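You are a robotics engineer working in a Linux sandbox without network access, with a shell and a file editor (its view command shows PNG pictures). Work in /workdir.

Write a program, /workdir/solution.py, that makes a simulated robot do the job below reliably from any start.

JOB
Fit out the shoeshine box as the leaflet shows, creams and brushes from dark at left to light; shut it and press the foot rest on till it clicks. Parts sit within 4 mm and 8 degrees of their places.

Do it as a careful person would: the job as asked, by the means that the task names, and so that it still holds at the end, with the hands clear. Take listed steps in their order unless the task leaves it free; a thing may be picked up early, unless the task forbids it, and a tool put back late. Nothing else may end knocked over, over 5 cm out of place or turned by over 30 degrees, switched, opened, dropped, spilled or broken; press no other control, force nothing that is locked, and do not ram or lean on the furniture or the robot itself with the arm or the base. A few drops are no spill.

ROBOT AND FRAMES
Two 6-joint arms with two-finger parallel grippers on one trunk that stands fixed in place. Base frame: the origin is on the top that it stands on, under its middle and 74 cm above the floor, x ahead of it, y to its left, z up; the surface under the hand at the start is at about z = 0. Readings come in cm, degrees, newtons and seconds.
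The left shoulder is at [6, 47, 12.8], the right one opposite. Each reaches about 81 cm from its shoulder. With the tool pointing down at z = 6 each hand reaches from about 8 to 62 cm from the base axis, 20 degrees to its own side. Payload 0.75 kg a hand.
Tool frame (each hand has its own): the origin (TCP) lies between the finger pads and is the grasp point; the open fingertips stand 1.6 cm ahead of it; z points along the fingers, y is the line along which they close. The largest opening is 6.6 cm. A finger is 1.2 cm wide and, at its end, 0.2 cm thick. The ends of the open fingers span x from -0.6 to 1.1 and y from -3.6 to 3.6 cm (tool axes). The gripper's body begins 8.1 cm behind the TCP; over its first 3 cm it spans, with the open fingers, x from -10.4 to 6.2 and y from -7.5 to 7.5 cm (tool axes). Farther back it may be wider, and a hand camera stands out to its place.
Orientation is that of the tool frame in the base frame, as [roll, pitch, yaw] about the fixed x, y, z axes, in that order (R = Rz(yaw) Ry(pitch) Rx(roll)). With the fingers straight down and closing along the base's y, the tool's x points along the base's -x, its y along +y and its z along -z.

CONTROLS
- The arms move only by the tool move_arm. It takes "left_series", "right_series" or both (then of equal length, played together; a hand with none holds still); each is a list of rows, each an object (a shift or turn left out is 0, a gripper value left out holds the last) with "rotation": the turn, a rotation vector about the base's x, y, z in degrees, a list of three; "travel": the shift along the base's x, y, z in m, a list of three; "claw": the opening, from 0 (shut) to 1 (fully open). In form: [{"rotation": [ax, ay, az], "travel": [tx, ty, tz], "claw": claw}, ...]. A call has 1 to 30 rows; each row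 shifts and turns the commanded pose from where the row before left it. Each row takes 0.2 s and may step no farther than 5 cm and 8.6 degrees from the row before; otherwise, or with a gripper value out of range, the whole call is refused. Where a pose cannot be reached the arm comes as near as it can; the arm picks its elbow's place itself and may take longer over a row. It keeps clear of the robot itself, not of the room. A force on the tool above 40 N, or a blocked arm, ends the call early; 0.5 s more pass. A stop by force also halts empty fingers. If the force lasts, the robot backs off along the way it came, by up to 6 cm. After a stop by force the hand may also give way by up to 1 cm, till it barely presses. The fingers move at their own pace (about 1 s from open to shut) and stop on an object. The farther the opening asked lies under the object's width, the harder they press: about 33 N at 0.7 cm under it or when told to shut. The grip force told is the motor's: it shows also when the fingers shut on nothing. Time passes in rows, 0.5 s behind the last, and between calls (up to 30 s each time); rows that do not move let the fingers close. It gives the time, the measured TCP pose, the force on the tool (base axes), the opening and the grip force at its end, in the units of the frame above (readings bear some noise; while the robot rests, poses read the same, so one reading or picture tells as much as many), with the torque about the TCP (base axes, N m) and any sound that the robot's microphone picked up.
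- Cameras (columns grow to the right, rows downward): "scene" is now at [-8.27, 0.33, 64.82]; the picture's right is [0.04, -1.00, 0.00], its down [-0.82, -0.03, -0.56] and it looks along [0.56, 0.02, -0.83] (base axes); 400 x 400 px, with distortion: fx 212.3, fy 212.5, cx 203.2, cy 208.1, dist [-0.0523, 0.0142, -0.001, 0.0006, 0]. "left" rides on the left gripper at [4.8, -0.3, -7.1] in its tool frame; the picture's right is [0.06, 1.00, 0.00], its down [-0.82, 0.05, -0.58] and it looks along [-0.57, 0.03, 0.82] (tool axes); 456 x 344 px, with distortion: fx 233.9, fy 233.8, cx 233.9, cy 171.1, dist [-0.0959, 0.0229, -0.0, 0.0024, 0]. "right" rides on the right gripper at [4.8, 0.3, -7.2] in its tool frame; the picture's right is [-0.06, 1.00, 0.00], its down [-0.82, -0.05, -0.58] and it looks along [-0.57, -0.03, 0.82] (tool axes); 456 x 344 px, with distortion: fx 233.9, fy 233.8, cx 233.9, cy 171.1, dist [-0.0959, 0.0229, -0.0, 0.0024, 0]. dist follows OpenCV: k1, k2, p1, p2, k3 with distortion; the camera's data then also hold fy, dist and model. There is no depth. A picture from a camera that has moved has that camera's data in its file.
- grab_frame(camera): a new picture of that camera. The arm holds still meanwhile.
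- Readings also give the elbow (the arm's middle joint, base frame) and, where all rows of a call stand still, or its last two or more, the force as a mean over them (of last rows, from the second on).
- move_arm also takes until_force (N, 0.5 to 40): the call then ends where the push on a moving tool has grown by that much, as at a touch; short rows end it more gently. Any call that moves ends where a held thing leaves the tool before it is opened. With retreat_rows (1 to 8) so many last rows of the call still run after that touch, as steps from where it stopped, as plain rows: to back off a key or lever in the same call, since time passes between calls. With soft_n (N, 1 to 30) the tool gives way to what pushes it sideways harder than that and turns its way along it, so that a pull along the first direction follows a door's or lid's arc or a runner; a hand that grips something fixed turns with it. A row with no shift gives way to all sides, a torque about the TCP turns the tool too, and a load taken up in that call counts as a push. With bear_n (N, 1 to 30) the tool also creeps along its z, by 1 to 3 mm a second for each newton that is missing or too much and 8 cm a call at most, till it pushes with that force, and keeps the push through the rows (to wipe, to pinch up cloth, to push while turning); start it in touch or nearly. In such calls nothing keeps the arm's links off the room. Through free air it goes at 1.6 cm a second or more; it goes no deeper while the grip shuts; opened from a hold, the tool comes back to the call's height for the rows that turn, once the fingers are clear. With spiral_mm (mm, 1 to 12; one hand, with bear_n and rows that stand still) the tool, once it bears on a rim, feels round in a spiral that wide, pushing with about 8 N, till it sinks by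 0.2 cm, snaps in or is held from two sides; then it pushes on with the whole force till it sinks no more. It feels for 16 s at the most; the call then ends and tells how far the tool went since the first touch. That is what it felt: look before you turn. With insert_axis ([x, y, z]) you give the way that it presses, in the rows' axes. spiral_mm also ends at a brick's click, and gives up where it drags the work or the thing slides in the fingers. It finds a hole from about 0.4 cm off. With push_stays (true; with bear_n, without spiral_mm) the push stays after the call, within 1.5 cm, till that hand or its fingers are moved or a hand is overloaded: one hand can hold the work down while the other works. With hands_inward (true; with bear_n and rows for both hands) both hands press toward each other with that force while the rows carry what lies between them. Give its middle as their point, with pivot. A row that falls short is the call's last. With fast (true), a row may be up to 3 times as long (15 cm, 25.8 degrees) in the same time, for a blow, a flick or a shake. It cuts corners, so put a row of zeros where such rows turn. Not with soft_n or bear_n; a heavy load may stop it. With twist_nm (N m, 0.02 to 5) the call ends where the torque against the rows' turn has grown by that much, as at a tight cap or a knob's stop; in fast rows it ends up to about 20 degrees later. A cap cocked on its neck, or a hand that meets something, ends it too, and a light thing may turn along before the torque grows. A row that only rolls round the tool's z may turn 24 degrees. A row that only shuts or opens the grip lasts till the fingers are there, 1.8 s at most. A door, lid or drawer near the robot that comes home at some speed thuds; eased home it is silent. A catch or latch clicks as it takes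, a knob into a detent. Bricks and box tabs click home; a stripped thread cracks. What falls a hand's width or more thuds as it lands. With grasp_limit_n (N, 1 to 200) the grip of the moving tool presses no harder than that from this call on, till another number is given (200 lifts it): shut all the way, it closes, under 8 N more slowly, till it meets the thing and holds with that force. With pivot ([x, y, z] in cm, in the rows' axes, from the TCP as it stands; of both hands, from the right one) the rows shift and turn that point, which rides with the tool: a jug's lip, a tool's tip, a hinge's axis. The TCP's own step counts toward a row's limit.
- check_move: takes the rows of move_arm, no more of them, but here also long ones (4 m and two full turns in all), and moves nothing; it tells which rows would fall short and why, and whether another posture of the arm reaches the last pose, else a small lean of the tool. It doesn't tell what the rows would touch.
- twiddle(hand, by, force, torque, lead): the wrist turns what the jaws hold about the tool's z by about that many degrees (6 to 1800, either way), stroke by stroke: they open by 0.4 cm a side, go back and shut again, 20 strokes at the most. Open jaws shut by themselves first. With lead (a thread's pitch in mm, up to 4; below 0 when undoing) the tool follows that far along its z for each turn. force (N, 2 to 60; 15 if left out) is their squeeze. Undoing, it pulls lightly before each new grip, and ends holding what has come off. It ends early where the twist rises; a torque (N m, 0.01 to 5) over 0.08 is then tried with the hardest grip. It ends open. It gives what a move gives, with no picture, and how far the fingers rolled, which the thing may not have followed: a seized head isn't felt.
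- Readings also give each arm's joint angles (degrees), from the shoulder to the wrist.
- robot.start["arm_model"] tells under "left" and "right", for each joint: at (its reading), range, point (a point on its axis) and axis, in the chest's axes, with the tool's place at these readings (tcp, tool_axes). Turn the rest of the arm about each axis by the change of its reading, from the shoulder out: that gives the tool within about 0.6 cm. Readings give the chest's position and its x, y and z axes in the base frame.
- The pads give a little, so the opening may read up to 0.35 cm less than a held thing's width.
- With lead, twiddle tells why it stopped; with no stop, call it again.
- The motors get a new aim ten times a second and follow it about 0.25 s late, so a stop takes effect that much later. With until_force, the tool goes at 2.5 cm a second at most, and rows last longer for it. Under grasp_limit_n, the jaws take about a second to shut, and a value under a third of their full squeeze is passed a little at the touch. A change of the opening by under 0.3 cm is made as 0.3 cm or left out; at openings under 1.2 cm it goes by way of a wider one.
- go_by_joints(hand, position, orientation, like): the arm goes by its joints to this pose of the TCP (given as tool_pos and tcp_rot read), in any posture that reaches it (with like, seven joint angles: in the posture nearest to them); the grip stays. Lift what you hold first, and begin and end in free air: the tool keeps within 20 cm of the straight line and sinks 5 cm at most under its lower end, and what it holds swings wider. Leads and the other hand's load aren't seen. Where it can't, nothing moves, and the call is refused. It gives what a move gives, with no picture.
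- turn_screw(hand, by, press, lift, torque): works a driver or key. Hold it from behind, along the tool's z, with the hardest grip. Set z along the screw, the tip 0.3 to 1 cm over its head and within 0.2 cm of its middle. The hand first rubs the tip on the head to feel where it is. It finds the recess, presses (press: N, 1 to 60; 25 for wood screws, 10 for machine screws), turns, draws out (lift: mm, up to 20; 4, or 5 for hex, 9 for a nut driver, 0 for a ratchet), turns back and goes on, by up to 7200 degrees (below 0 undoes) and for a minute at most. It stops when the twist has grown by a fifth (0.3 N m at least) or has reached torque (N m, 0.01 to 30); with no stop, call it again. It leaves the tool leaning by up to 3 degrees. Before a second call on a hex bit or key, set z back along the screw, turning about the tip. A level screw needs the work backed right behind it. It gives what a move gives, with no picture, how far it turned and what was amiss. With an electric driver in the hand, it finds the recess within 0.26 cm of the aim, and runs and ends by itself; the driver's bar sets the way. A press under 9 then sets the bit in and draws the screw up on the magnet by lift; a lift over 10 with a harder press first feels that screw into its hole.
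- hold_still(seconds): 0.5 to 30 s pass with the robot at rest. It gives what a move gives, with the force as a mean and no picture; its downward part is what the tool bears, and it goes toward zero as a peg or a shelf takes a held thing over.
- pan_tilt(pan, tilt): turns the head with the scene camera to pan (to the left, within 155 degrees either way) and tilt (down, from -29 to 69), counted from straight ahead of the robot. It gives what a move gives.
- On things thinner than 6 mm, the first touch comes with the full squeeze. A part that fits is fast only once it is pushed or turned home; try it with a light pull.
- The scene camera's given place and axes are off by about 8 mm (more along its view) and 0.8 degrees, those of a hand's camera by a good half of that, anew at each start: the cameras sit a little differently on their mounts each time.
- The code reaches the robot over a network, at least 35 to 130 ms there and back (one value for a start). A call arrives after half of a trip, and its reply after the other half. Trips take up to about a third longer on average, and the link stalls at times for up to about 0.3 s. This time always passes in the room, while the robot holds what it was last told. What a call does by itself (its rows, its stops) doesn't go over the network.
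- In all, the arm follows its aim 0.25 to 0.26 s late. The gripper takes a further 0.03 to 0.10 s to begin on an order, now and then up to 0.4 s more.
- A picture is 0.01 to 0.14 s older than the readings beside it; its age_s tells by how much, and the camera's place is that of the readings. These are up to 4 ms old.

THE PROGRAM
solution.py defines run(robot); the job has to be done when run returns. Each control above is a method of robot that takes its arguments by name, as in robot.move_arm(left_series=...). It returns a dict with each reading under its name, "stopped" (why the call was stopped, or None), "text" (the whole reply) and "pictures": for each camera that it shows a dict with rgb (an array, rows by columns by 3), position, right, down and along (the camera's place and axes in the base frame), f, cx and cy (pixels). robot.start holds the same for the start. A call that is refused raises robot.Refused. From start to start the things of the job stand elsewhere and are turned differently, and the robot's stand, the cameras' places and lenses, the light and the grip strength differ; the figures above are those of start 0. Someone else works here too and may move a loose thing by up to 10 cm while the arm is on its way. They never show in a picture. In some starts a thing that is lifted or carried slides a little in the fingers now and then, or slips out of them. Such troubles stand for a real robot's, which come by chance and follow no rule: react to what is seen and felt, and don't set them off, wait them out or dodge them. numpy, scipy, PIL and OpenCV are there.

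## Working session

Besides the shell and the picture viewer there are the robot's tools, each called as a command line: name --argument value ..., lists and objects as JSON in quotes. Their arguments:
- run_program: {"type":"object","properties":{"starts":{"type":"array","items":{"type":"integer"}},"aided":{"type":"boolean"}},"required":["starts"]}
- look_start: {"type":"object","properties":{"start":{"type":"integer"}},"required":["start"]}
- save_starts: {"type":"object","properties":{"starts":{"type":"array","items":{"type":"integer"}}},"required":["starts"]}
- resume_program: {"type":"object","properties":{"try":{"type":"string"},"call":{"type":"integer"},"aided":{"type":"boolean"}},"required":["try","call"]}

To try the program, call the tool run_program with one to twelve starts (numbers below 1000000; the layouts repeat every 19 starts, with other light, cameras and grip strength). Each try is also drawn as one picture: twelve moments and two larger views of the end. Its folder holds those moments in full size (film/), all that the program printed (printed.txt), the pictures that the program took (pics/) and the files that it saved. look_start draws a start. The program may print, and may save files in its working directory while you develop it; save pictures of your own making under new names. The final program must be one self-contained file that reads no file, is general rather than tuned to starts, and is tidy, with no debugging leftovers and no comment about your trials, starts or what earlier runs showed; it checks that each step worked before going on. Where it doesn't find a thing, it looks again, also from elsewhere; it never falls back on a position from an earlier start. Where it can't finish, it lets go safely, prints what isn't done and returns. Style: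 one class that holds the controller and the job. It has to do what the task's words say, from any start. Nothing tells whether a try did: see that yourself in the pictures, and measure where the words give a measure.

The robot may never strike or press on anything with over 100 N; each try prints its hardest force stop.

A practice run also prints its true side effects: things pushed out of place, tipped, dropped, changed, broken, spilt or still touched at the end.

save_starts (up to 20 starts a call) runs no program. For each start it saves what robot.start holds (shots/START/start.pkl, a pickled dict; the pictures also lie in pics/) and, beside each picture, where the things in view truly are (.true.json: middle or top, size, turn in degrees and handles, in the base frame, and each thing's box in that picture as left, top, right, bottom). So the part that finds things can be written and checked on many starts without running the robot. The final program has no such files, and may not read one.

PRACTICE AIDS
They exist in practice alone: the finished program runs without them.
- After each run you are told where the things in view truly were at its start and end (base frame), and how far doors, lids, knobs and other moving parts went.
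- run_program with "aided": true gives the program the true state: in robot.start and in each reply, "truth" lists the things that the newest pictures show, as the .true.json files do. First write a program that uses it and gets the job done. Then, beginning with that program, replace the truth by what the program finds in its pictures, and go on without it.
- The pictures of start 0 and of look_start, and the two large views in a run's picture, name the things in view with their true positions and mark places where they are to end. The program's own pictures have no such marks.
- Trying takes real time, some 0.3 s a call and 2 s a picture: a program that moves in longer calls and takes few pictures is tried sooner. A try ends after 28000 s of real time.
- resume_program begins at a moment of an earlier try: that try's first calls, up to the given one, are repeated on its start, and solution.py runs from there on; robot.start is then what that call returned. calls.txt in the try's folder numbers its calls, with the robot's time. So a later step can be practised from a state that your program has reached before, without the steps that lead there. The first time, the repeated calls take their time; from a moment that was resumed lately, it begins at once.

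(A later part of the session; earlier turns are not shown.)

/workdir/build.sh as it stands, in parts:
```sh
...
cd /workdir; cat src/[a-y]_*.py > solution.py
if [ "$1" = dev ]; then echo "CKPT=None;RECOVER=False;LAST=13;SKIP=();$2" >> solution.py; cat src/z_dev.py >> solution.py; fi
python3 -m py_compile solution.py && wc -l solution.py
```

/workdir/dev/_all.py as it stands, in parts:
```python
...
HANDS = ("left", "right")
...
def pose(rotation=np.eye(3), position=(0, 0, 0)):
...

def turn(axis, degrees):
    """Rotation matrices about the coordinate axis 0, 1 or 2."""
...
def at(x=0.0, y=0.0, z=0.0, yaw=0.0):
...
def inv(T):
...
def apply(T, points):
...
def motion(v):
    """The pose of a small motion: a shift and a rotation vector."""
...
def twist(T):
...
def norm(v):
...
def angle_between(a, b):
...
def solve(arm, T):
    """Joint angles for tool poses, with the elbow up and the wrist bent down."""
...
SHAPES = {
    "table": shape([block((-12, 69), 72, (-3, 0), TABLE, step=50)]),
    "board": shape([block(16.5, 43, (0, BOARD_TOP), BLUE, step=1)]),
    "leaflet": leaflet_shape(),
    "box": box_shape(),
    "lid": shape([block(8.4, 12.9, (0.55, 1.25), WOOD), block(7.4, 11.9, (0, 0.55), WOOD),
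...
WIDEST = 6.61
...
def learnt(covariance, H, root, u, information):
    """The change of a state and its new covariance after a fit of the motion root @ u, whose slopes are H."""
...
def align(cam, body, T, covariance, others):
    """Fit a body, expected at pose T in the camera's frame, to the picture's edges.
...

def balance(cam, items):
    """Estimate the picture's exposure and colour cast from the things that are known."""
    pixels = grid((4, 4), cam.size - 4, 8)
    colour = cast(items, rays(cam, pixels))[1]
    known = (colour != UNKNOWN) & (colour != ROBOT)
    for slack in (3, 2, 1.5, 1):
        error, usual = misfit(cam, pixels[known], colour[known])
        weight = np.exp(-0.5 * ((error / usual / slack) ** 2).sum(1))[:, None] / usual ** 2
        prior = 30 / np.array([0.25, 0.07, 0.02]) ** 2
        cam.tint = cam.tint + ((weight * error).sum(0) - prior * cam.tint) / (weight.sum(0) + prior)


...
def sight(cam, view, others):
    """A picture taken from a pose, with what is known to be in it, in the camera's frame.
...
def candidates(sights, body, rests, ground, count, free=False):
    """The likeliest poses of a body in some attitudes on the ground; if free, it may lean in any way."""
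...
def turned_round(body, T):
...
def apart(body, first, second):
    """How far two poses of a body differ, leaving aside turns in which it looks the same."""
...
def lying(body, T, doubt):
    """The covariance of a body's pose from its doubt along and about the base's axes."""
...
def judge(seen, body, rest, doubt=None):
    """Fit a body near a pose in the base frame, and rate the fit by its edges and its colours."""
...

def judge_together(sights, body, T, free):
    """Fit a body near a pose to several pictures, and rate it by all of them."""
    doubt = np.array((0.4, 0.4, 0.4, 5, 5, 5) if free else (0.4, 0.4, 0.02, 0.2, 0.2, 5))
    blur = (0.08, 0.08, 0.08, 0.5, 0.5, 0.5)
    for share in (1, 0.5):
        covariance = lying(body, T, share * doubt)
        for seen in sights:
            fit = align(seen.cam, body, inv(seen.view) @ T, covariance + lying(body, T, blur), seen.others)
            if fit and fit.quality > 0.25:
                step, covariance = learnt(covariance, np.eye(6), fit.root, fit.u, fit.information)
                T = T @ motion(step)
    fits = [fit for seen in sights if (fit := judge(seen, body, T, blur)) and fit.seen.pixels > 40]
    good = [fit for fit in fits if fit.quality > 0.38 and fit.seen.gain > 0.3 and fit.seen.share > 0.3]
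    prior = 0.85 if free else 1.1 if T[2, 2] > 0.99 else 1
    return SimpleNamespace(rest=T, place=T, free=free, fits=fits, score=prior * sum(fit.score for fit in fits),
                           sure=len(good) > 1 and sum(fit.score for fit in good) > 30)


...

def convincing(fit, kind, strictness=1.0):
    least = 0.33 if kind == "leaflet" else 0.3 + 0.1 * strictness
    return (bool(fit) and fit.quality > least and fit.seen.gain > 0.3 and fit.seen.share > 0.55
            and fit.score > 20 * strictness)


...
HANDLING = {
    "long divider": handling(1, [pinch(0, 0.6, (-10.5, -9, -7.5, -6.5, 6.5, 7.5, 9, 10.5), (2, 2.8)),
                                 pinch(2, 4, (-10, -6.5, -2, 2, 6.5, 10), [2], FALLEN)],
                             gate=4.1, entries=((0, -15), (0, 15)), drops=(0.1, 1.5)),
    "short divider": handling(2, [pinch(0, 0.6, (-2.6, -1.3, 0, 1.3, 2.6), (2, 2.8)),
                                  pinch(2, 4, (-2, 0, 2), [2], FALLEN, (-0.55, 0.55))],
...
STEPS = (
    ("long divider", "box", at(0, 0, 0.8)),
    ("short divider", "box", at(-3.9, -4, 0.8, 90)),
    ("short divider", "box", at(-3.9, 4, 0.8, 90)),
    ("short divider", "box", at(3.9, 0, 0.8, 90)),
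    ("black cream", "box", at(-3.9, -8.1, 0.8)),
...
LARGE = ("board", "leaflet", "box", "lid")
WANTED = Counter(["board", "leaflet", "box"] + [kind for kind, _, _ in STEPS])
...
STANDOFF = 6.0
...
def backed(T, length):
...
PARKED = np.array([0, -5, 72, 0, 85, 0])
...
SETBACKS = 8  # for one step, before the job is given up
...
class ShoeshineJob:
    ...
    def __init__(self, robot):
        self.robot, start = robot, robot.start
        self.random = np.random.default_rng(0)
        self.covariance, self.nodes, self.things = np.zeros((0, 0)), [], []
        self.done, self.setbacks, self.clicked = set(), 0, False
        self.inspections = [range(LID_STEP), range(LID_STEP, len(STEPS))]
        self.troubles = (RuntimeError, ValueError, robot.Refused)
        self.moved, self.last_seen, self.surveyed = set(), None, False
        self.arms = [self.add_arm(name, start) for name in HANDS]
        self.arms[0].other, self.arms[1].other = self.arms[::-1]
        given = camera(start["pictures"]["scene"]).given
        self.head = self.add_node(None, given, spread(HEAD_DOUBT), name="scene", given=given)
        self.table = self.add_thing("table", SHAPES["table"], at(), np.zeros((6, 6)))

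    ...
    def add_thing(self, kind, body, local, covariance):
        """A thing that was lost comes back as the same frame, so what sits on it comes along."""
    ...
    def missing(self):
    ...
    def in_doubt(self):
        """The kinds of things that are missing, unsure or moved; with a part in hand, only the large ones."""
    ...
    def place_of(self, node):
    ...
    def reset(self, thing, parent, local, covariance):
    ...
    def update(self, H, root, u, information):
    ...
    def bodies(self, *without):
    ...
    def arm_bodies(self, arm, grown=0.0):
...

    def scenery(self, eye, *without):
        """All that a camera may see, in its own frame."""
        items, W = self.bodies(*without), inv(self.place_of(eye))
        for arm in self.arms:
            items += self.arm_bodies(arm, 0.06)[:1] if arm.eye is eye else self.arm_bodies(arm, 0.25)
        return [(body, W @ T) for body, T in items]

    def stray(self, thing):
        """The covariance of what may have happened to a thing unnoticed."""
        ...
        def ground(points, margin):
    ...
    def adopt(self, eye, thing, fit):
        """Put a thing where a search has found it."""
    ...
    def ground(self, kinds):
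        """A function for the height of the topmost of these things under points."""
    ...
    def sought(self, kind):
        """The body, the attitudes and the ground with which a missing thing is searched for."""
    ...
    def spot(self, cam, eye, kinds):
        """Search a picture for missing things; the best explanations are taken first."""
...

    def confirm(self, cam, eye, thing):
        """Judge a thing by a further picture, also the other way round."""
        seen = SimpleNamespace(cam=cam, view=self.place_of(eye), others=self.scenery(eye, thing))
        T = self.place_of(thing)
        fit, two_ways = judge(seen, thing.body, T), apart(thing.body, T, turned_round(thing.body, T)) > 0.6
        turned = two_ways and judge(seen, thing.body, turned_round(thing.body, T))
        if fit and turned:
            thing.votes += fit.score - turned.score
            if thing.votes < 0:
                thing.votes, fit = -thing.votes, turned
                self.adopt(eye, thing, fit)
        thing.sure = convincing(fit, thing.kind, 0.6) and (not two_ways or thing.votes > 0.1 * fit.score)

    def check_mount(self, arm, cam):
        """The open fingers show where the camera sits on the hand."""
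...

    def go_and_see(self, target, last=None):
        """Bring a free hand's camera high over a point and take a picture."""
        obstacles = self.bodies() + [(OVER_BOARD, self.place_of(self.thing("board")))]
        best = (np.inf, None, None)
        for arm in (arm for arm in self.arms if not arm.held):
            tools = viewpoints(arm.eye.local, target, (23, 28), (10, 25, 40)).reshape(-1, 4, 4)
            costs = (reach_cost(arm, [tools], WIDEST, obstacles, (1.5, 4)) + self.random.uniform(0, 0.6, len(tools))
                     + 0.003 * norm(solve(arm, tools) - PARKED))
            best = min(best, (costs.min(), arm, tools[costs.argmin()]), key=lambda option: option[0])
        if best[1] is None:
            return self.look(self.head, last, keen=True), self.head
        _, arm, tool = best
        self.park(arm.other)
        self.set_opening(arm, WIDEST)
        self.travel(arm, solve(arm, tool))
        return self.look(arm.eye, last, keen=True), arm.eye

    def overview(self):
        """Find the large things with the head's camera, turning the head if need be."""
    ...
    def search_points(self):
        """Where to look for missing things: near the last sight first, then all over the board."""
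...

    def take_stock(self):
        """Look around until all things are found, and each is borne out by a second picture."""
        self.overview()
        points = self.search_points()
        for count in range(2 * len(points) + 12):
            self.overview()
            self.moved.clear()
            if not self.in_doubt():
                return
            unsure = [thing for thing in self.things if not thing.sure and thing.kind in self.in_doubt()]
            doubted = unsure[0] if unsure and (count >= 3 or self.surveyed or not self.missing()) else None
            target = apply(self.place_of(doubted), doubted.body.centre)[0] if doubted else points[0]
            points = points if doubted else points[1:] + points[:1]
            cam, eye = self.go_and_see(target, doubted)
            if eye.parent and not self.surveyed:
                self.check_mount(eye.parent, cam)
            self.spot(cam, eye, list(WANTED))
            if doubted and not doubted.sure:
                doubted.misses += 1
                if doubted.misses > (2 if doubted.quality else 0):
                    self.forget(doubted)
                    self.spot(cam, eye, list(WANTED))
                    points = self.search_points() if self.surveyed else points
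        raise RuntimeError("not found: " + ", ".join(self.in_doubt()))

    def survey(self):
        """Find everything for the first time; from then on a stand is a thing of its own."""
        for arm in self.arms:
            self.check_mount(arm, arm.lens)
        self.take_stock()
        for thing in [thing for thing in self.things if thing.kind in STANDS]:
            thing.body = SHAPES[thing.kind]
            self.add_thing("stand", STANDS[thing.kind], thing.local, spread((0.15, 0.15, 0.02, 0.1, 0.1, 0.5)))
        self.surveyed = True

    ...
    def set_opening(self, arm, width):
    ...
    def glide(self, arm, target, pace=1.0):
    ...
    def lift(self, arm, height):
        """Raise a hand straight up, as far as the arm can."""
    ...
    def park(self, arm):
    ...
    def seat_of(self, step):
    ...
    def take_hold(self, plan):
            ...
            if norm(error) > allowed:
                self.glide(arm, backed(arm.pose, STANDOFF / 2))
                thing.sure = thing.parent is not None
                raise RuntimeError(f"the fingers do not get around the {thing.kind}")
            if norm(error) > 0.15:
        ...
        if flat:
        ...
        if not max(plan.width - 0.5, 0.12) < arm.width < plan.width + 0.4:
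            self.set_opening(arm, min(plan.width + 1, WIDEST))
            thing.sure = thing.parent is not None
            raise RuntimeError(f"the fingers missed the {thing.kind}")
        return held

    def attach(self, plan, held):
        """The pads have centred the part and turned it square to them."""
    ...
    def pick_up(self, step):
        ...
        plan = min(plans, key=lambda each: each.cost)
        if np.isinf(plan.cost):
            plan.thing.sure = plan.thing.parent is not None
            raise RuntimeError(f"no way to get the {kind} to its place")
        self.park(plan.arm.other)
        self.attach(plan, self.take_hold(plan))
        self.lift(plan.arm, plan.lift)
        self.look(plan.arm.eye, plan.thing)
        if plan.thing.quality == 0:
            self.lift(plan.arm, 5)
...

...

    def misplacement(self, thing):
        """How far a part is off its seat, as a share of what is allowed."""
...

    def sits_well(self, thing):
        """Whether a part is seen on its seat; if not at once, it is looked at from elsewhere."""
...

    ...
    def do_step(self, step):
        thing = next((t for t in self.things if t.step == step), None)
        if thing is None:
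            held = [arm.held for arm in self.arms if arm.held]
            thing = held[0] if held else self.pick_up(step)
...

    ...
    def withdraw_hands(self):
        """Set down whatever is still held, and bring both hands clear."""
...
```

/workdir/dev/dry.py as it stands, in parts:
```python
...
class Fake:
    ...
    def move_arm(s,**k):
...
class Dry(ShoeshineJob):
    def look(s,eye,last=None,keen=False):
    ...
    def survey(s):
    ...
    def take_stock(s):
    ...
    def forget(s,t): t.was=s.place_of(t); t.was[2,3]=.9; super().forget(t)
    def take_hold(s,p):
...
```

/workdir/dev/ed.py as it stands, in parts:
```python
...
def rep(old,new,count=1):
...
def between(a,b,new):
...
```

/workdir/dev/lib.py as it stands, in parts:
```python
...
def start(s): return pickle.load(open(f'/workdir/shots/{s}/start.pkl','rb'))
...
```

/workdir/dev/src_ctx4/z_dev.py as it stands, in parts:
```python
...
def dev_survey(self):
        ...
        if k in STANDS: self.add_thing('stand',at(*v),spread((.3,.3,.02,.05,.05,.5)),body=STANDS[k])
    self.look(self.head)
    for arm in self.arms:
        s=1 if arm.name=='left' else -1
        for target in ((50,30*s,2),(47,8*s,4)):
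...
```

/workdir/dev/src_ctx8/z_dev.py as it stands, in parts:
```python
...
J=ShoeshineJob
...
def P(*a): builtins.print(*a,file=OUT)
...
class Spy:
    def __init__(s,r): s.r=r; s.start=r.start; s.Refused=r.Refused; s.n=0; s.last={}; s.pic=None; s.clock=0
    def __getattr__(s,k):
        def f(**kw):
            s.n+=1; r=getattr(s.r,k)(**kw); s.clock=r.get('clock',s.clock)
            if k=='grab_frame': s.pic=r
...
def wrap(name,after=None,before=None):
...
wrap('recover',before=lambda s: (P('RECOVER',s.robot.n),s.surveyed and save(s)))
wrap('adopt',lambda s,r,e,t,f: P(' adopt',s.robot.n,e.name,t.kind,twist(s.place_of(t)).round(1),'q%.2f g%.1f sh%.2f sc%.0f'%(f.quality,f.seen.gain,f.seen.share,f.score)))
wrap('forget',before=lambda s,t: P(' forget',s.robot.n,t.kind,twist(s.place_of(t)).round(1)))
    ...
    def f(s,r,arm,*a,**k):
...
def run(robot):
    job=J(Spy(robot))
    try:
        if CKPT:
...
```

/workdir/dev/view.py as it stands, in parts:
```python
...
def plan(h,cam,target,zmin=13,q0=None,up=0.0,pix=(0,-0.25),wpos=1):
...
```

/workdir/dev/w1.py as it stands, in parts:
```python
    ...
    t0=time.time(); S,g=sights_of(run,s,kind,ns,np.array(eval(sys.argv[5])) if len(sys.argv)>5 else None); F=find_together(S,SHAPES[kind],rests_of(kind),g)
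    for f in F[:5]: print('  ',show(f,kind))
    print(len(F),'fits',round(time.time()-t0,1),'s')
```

```bash
cd /workdir/dev && python3 - <<'E'
from ed import *
between('''def judge_together(''','''def convincing(''','''def judge_together(sights, body, T, ground, free):
    """Fit a body near a pose to several pictures, and rate it by all of them and by how well it lies."""
    doubt = np.array((0.4, 0.4, 0.4, 5, 5, 5) if free else (0.4, 0.4, 0.02, 0.2, 0.2, 5))
    blur = (0.08, 0.08, 0.08, 0.5, 0.5, 0.5)
    for share in (1, 0.5):
        covariance = lying(body, T, share * doubt)
        for seen in sights:
            fit = align(seen.cam, body, inv(seen.view) @ T, covariance + lying(body, T, blur), seen.others)
            if fit and fit.quality > 0.25:
                step, covariance = learnt(covariance, np.eye(6), fit.root, fit.u, fit.information)
                T = T @ motion(step)
    fits = [fit for seen in sights if (fit := judge(seen, body, T, blur)) and fit.seen.pixels > 40]
    good = [fit.score for fit in fits if fit.quality > 0.38 and fit.seen.gain > 0.3 and fit.seen.share > 0.3]
    corners = apply(T, body.corners)
    sunk = (ground(corners, 0) - corners[:, 2]).max() > 0.3
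    prior = 0.5 if sunk else 0.85 if free else 1.1 if T[2, 2] > 0.99 else 1
    return SimpleNamespace(rest=T, place=T, score=prior * sum(fit.score for fit in fits), views=len(fits),
                           promising=sum(good) > 15, sure=len(good) > 1 and sum(good) > 30)


def find_together(sights, body, rests, ground):
    """The best fit to several pictures of a body that may have fallen in any way."""
    leans = Rotation.random(300, random_state=0).as_matrix()
    leans = pose(leans, np.outer(np.linspace(0, 3, 300) - (leans[:, 2] @ body.corners.T).min(1), Z))
    flips = at(*body.centre) @ pose([np.eye(3), *(turn(axis, 180) for axis in range(3))]) @ at(*-body.centre)
    fits = []
    for free, starts in ((False, rests), (True, leans))[:1 + (len(rests) > 1)]:
        for T in candidates(sights, body, starts, ground, 4, free):
            twins = [T, turned_round(body, T), *(T @ flips[1:] if len(rests) > 1 else ())]
            fits += [judge_together(sights, body, twin, ground, free) for k, twin in enumerate(twins)
                     if all(apart(body, twin, other) > 0.3 for other in twins[:k])]
    return max(fits, key=lambda fit: fit.score, default=None)


''')
rep('''    def scenery(self, eye, *without):
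        """All that a camera may see, in its own frame."""
        items, W = self.bodies(*without), inv(self.place_of(eye))
        for arm in self.arms:
            items += self.arm_bodies(arm, 0.06)[:1] if arm.eye is eye else self.arm_bodies(arm, 0.25)
        return [(body, W @ T) for body, T in items]
''','''    def robot_in_view(self, eye):
        return [item for arm in self.arms
                for item in (self.arm_bodies(arm, 0.06)[:1] if arm.eye is eye else self.arm_bodies(arm, 0.25))]

    def scenery(self, eye, *without):
        """All that a camera may see, in its own frame."""
        return seen_from(self.place_of(eye), self.bodies(*without) + self.robot_in_view(eye))
''')
rep('''def balance(cam, items):''','''def seen_from(view, items):
    return [(body, T) for (body, _), T in zip(items, inv(view) @ np.array([T for _, T in items]))]


def balance(cam, items):''')
rep('''    def confirm(self, cam, eye, thing):''','''    def spot_again(self, pictures, eye):
        """Search the latest pictures together for missing things; gives a place worth another look, if any."""
        while self.missing():
            sights = [sight(cam, view, seen_from(view, self.bodies() + robot)) for cam, view, robot in pictures]
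            fits = [(fit, kind) for kind in self.missing()
                    if (fit := find_together(sights, *self.sought(kind))) and fit.promising]
            if not fits:
                break
            fit, kind = max(fits, key=lambda each: each[0].score)
            if not fit.sure or fit.views < 3:
                return apply(fit.place, SHAPES[kind].centre)[0]
            thing = self.add_thing(kind, SHAPES[kind], fit.rest, np.zeros((6, 6)))
            self.adopt(eye, thing, fit)
            thing.sure = True
        return None

    def confirm(self, cam, eye, thing):''')
rep('''    def go_and_see(self, target, last=None):
        """Bring a free hand's camera high over a point and take a picture."""''','''    def go_and_see(self, target, last=None):
        """Bring a free hand's camera high over a point, not where it has just been, and take a picture."""''')
rep('''                     + 0.003 * norm(solve(arm, tools) - PARKED))
''','''                     + 0.003 * norm(solve(arm, tools) - PARKED)
                     + sum(np.exp(-(norm(tools[:, :3, 3] - post) / 12) ** 2) for post in self.posts[-3:]))
''')
rep('''        _, arm, tool = best
        self.park(arm.other)
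''','''        _, arm, tool = best
        self.posts.append(tool[:3, 3])
        self.park(arm.other)
''')
rep("self.moved, self.last_seen, self.surveyed = set(), None, False","self.moved, self.posts, self.last_seen, self.reached_for, self.surveyed = set(), [], None, None, False")
between('''    def take_stock(self):''','''    def survey(self):''','''    def take_stock(self):
        """Look around until all things are found, and each is borne out by further pictures."""
        self.overview()
        points, pictures, hint, hints = self.search_points(), [], None, 0
        for count in range(2 * len(points) + 12):
            self.overview()
            self.moved.clear()
            if not self.in_doubt():
                return
            unsure = [thing for thing in self.things if not thing.sure and thing.kind in self.in_doubt()]
            doubted = unsure[0] if unsure and (count >= 3 or self.surveyed or not self.missing()) else None
            if doubted:
                target = apply(self.place_of(doubted), doubted.body.centre)[0]
            elif hint is not None and hints < 4:
                target, hints = hint, hints + 1
            else:
                target, points, hints = points[0], points[1:] + points[:1], 0
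            cam, eye = self.go_and_see(target, doubted)
            if doubted and not doubted.sure:
                doubted.misses += 1
                if doubted.misses > (2 if doubted.quality else 0):
                    self.forget(doubted)
                    points = self.search_points() if self.surveyed else points
            if self.surveyed:
                pictures = pictures[-3:] + [(cam, self.place_of(eye), self.robot_in_view(eye))]
                hint = self.spot_again(pictures, eye)
            else:
                if eye.parent:
                    self.check_mount(eye.parent, cam)
                self.spot(cam, eye, list(WANTED))
        raise RuntimeError("not found: " + ", ".join(self.in_doubt()))

''')
rep('''                self.glide(arm, backed(arm.pose, STANDOFF / 2))
                thing.sure = thing.parent is not None
''','''                self.glide(arm, backed(arm.pose, STANDOFF / 2))
''')
rep('''            self.set_opening(arm, min(plan.width + 1, WIDEST))
            thing.sure = thing.parent is not None
''','''            self.set_opening(arm, min(plan.width + 1, WIDEST))
''')
rep('''        if np.isinf(plan.cost):
            plan.thing.sure = plan.thing.parent is not None
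''','''        self.reached_for = plan.thing
        if np.isinf(plan.cost):
''')
rep('''        self.attach(plan, self.take_hold(plan))
        self.lift(plan.arm, plan.lift)
''','''        self.attach(plan, self.take_hold(plan))
        self.reached_for = None
        self.lift(plan.arm, plan.lift)
''')
rep('''        self.look(self.head)
        self.take_stock()
''','''        if self.reached_for:
            self.forget(self.reached_for)
            self.reached_for = None
        self.look(self.head)
        self.take_stock()
''')
between('''    def misplacement(self, thing):''','''    def sits_well(self''','''    def offset(self, thing, step):
        """The shift of a part's middle from its place on a seat, and its turn."""
        turns = HANDLING[thing.kind].turns
        T = inv(self.seat_of(step)) @ self.place_of(thing) @ turns
        T = T[np.argmax(T[:, 0, 0])]
        return apply(T, thing.body.centre)[0] - thing.body.centre, twist(T)[3:] * (1, 1, len(turns) < 3)

    def misplacement(self, thing):
        """How far a part is off its seat, as a share of what is allowed."""
        shift, turned = self.offset(thing, thing.step)
        return max(norm(shift * (1, 1, 0.8)) / (0.45 if HANDLING[thing.kind].gate else 0.3), norm(turned) / 7)

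    def part_at(self, step):
        """The part that has been put on a step's seat or has fallen onto it, if any."""
        kind, support, _ = STEPS[step]
        for thing in [thing for thing in self.things if thing.kind == kind and thing.parent is None]:
            shift, turned = self.offset(thing, step)
            if norm(shift[:2]) < 0.8 and shift[2] < max(HANDLING[kind].gate - 0.3, 0.3) and norm(turned) < 12:
                base, thing.step = self.thing(support), step
                self.reset(thing, base, inv(self.place_of(base)) @ thing.local, 0.1 * self.stray(thing))
        return next((thing for thing in self.things if thing.step == step), None)

''')
rep('''        thing = next((t for t in self.things if t.step == step), None)
        if thing is None:
''','''        thing = self.part_at(step)
        if thing is None:
''')
s=open('../src/z_dev.py').read()
s=s.replace("""            s.n+=1; r=getattr(s.r,k)(**kw); s.clock""","""            job=s.job; hand=k=='move_arm' and next(iter(kw))[:-7]; arm=hand and job.arms[HANDS.index(hand)]; forced=False
            if arm and arm.held and job.now in DROPS and job.now not in s.dropped and 'travel' in kw[hand+'_series'][0]:
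                rows=[dict(x) for x in kw[hand+'_series']]; s.fuse=s.fuse if s.fuse is not None else int(s.rng.integers(3,19))
                if s.fuse<len(rows):
                    rows=rows[:s.fuse+3]; rows[s.fuse]['claw']=min((arm.width+.9)/WIDEST,1); s.r.move_arm(**{hand+'_series':rows}); s.n+=1
                    kw={hand+'_series':[{'claw':0}]}; s.dropped.add(job.now); s.fuse=None; forced=True
                else: s.fuse-=len(rows)
            s.n+=1; r=getattr(s.r,k)(**kw)
            if forced: r['stopped']='forced drop'
            s.clock""")
s=s.replace("s.pic=None; s.clock=0","s.pic=None; s.clock=0; s.dropped=set(); s.fuse=None; s.rng=np.random.default_rng(int(abs(np.sum(r.start['pictures']['scene']['position']))*1e4))")
s=s.replace("    job=J(Spy(robot))\n","    job=J(Spy(robot)); job.robot.job=job\n")
s=s.replace("""'q%.2f g%.1f sh%.2f sc%.0f'%(f.quality,f.seen.gain,f.seen.share,f.score)))""","""'q%.2f g%.1f sh%.2f sc%.0f'%(f.quality,f.seen.gain,f.seen.share,f.score) if hasattr(f,'quality') else 'together sc%.0f c%s tilt %.0f TRUE %s'%(f.score,apply(f.place,t.body.centre)[0].round(1),angle_between(f.place[:3,2],Z),[(x['centre'],x['tilt']) for x in s.robot.pic.get('truth') or [] if x['name'].split()[-1]==t.kind.split()[-1] and norm(x['centre']-apply(f.place,t.body.centre)[0])<5])))
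wrap('spot_again',lambda s,r,*a: r is not None and P('  hint',r.round(1)))
_work=J.work
def work(s):
    while True:
        _work(s)
        if not DROPS or len(s.done)==len(STEPS): return
        step=min(set(range(len(STEPS)))-s.done); P('SKIP',step,STEPS[step][0],s.missing()); s.withdraw_hands(); s.setbacks=0; s.inspections=[]
        if any(a.held for a in s.arms) or set(s.missing())&set(LARGE[:3]): return
        for k in s.missing():
            WANTED[k]=sum(t.kind==k for t in s.things); s.done.update(sorted(i for i,x in enumerate(STEPS) if x[0]==k and i not in s.done)[WANTED[k]-sum(x[0]==k and i in s.done for i,x in enumerate(STEPS)):])
        s.done.add(step)
        if step==9: s.done.add(10)
J.work=work
if DROPS: SETBACKS=4""")
open('../src/z_dev.py','w').write(s)
E
cd .. && sed -i 's/LAST=13;SKIP=();\$2/LAST=13;SKIP=();DROPS=();$2/' build.sh && cd dev && sed -i 's/^def show(f,kind).*/def show(f,kind): return "c%s tilt%.0f sc%.0f views %d %s"%(apply(f.rest,SHAPES[kind].centre)[0].round(1),angle_between(f.rest[:3,2],Z),f.score,f.views,f.sure)/; s/for f in F\[:5\]: print/for f in [F]: print/; s/print(len(F),.fits.,/print(/' w1.py && python3 w1.py 018 27 "black brush" 421,423; python3 w1.py 018 18 "short divider" 149,151,153 "(51,19)"; python3 w1.py 018 19 "short divider" 232,234,236 "(51,3)"; python3 w1.py 019 18 "foot rest" 516,518; python3 w1.py 019 32 dauber 692,694 "(43,37)"; python3 w1.py 019 40 lid 6,8,10; python3 w1.py 019 40 "white cream" 6,8,10; cat dry.py | head -40
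```

```text
[([62.9, 38.1, 2.6], 90.0, 0)]
   c[63.  38.2  2.6] tilt0 sc179 views 2 True
2.0 s
[([39.0, 21.0, 2.9], 90.0, 0), ([51.0, 19.3, 4.1], 111.0, 90), ([39.0, 31.0, 2.9], 90.0, 0)]
   c[51.3 19.1  4.2] tilt90 sc72 views 3 True
2.3 s
[([39.0, 21.0, 2.9], 90.0, 0), ([50.9, 3.2, 2.0], 43.0, 90), ([39.0, 31.0, 2.9], 90.0, 0)]
   c[51.1  3.1  2. ] tilt90 sc128 views 2 True
2.0 s
[([64.3, 28.9, 2.3], 90.0, 0)]
   c[64.6 28.8  2.2] tilt0 sc176 views 2 True
3.2 s
[([42.6, 37.3, 2.0], 124.0, 84), ([56.5, 27.0, 5.5], 90.0, 0)]
   c[42.7 37.2  2.2] tilt79 sc51 views 2 True
1.9 s
[([50.5, -29.8, 3.7], 180.0, 0)]
   c[46.7 -0.4  4.3] tilt152 sc109 views 2 True
3.8 s
[([49.0, 22.5, 3.5], 90.0, 0)]
   c[52.1 37.8 11. ] tilt110 sc8 views 3 False
2.5 s
# dry.py STARTS... : planning only, with true poses and a perfect robot. env V=1 verbose
exec(open('/workdir/dev/lib.py').read())
V=os.environ.get('V'); JIT=float(os.environ.get('JIT',0))
class Fake:
    class Refused(Exception): pass
    def __init__(s,n):
        s.start=start(n); s.T={h:tool_reading(s.start,h) for h in HANDS}; s.w={h:6.61 for h in HANDS}; s.t=0; s.n=0; s.hold=0
    def out(s):
        s.t+=.5; s.n+=1; o=dict(stopped=None,text='')
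        for h in HANDS: o.update({h+'_tcp_rot':Rotation.from_matrix(s.T[h][:3,:3]).as_euler('xyz',degrees=True),h+'_tool_pos':s.T[h][:3,3],h+'_gripper_width':s.w[h],h+'_joint angles':[1]*7})
        return o
    def go_by_joints(s,hand,position,orientation,like):
        s.T[hand]=pose(Rotation.from_euler('xyz',orientation,degrees=True).as_matrix(),position); return s.out()
    def pan_tilt(s,**k): return s.out()
    def move_arm(s,**k):
        for h in HANDS:
            for r in k.get(h+'_series',[]):
                s.t+=.2; s.T[h]=pose(motion(np.r_[0,0,0,r.get('rotation',[0,0,0])])[:3,:3]@s.T[h][:3,:3],s.T[h][:3,3]+100*np.array(r.get('travel',[0,0,0])))
                if 'claw' in r: s.w[h]=r['claw']*6.61 or s.hold
        return s.out()
PLAY=PLAY*0+1e-6
def desc(T): return 'p%s z%s'%(T[:3,3].round(1),T[:3,2].round(2))
class Dry(ShoeshineJob):
    def look(s,eye,last=None,keen=False):
        s.pics+=1
        for t in s.things: t.quality=.7
    def survey(s):
        r=np.random.default_rng(s.n)
        for k,T in sorted(layout(s.n)[1:],key=lambda e:e[0]!='board'):
            T=T@at(*r.normal(size=2)*JIT,0,r.normal()*JIT*2)
            s.add_thing(k,SHAPES[k],T,np.zeros((6,6))).sure=True
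            if k in STANDS: s.add_thing('stand',STANDS[k],T,np.zeros((6,6)))
        s.surveyed=True
    def take_stock(s):
        for t in s.nodes:
            if getattr(t,'lost',0): s.add_thing(t.kind,t.body,None,None); t.parent,t.local=None,t.was; t.sure=True
        for t in s.things: t.sure=True
    def forget(s,t): t.was=s.place_of(t); t.was[2,3]=.9; super().forget(t)
    def take_hold(s,p):
        s.robot.hold=p.width; s.out+=p.arm.name[0].upper(); s.costs.append(p.cost)
```

```bash
cd /workdir && wc -l src/* && cat build.sh && ls runs | tail -20
```

```text
   132 src/a_geo.py
   247 src/b_model.py
   221 src/c_vision.py
   254 src/d_find.py
   247 src/e_plan.py
   458 src/f_job.py
   185 src/g_move.py
   528 src/h_skill.py
   119 src/z_dev.py
  2391 total
#!/bin/bash
# build.sh [dev 'CKPT=None;LAST=13;SKIP=()']
cd /workdir; cat src/[a-y]_*.py > solution.py
if [ "$1" = dev ]; then echo "CKPT=None;RECOVER=False;LAST=13;SKIP=();DROPS=();$2" >> solution.py; cat src/z_dev.py >> solution.py; fi
python3 -m py_compile solution.py && wc -l solution.py
017_start11
017_start12
017_start13
017_start14
017_start15
017_start16
018_start17
018_start18
018_start19
018_start21
018_start27
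018_start32
019_start18
019_start19
019_start32
019_start40
019_start41
019_start42
019_start43
019_start44
```

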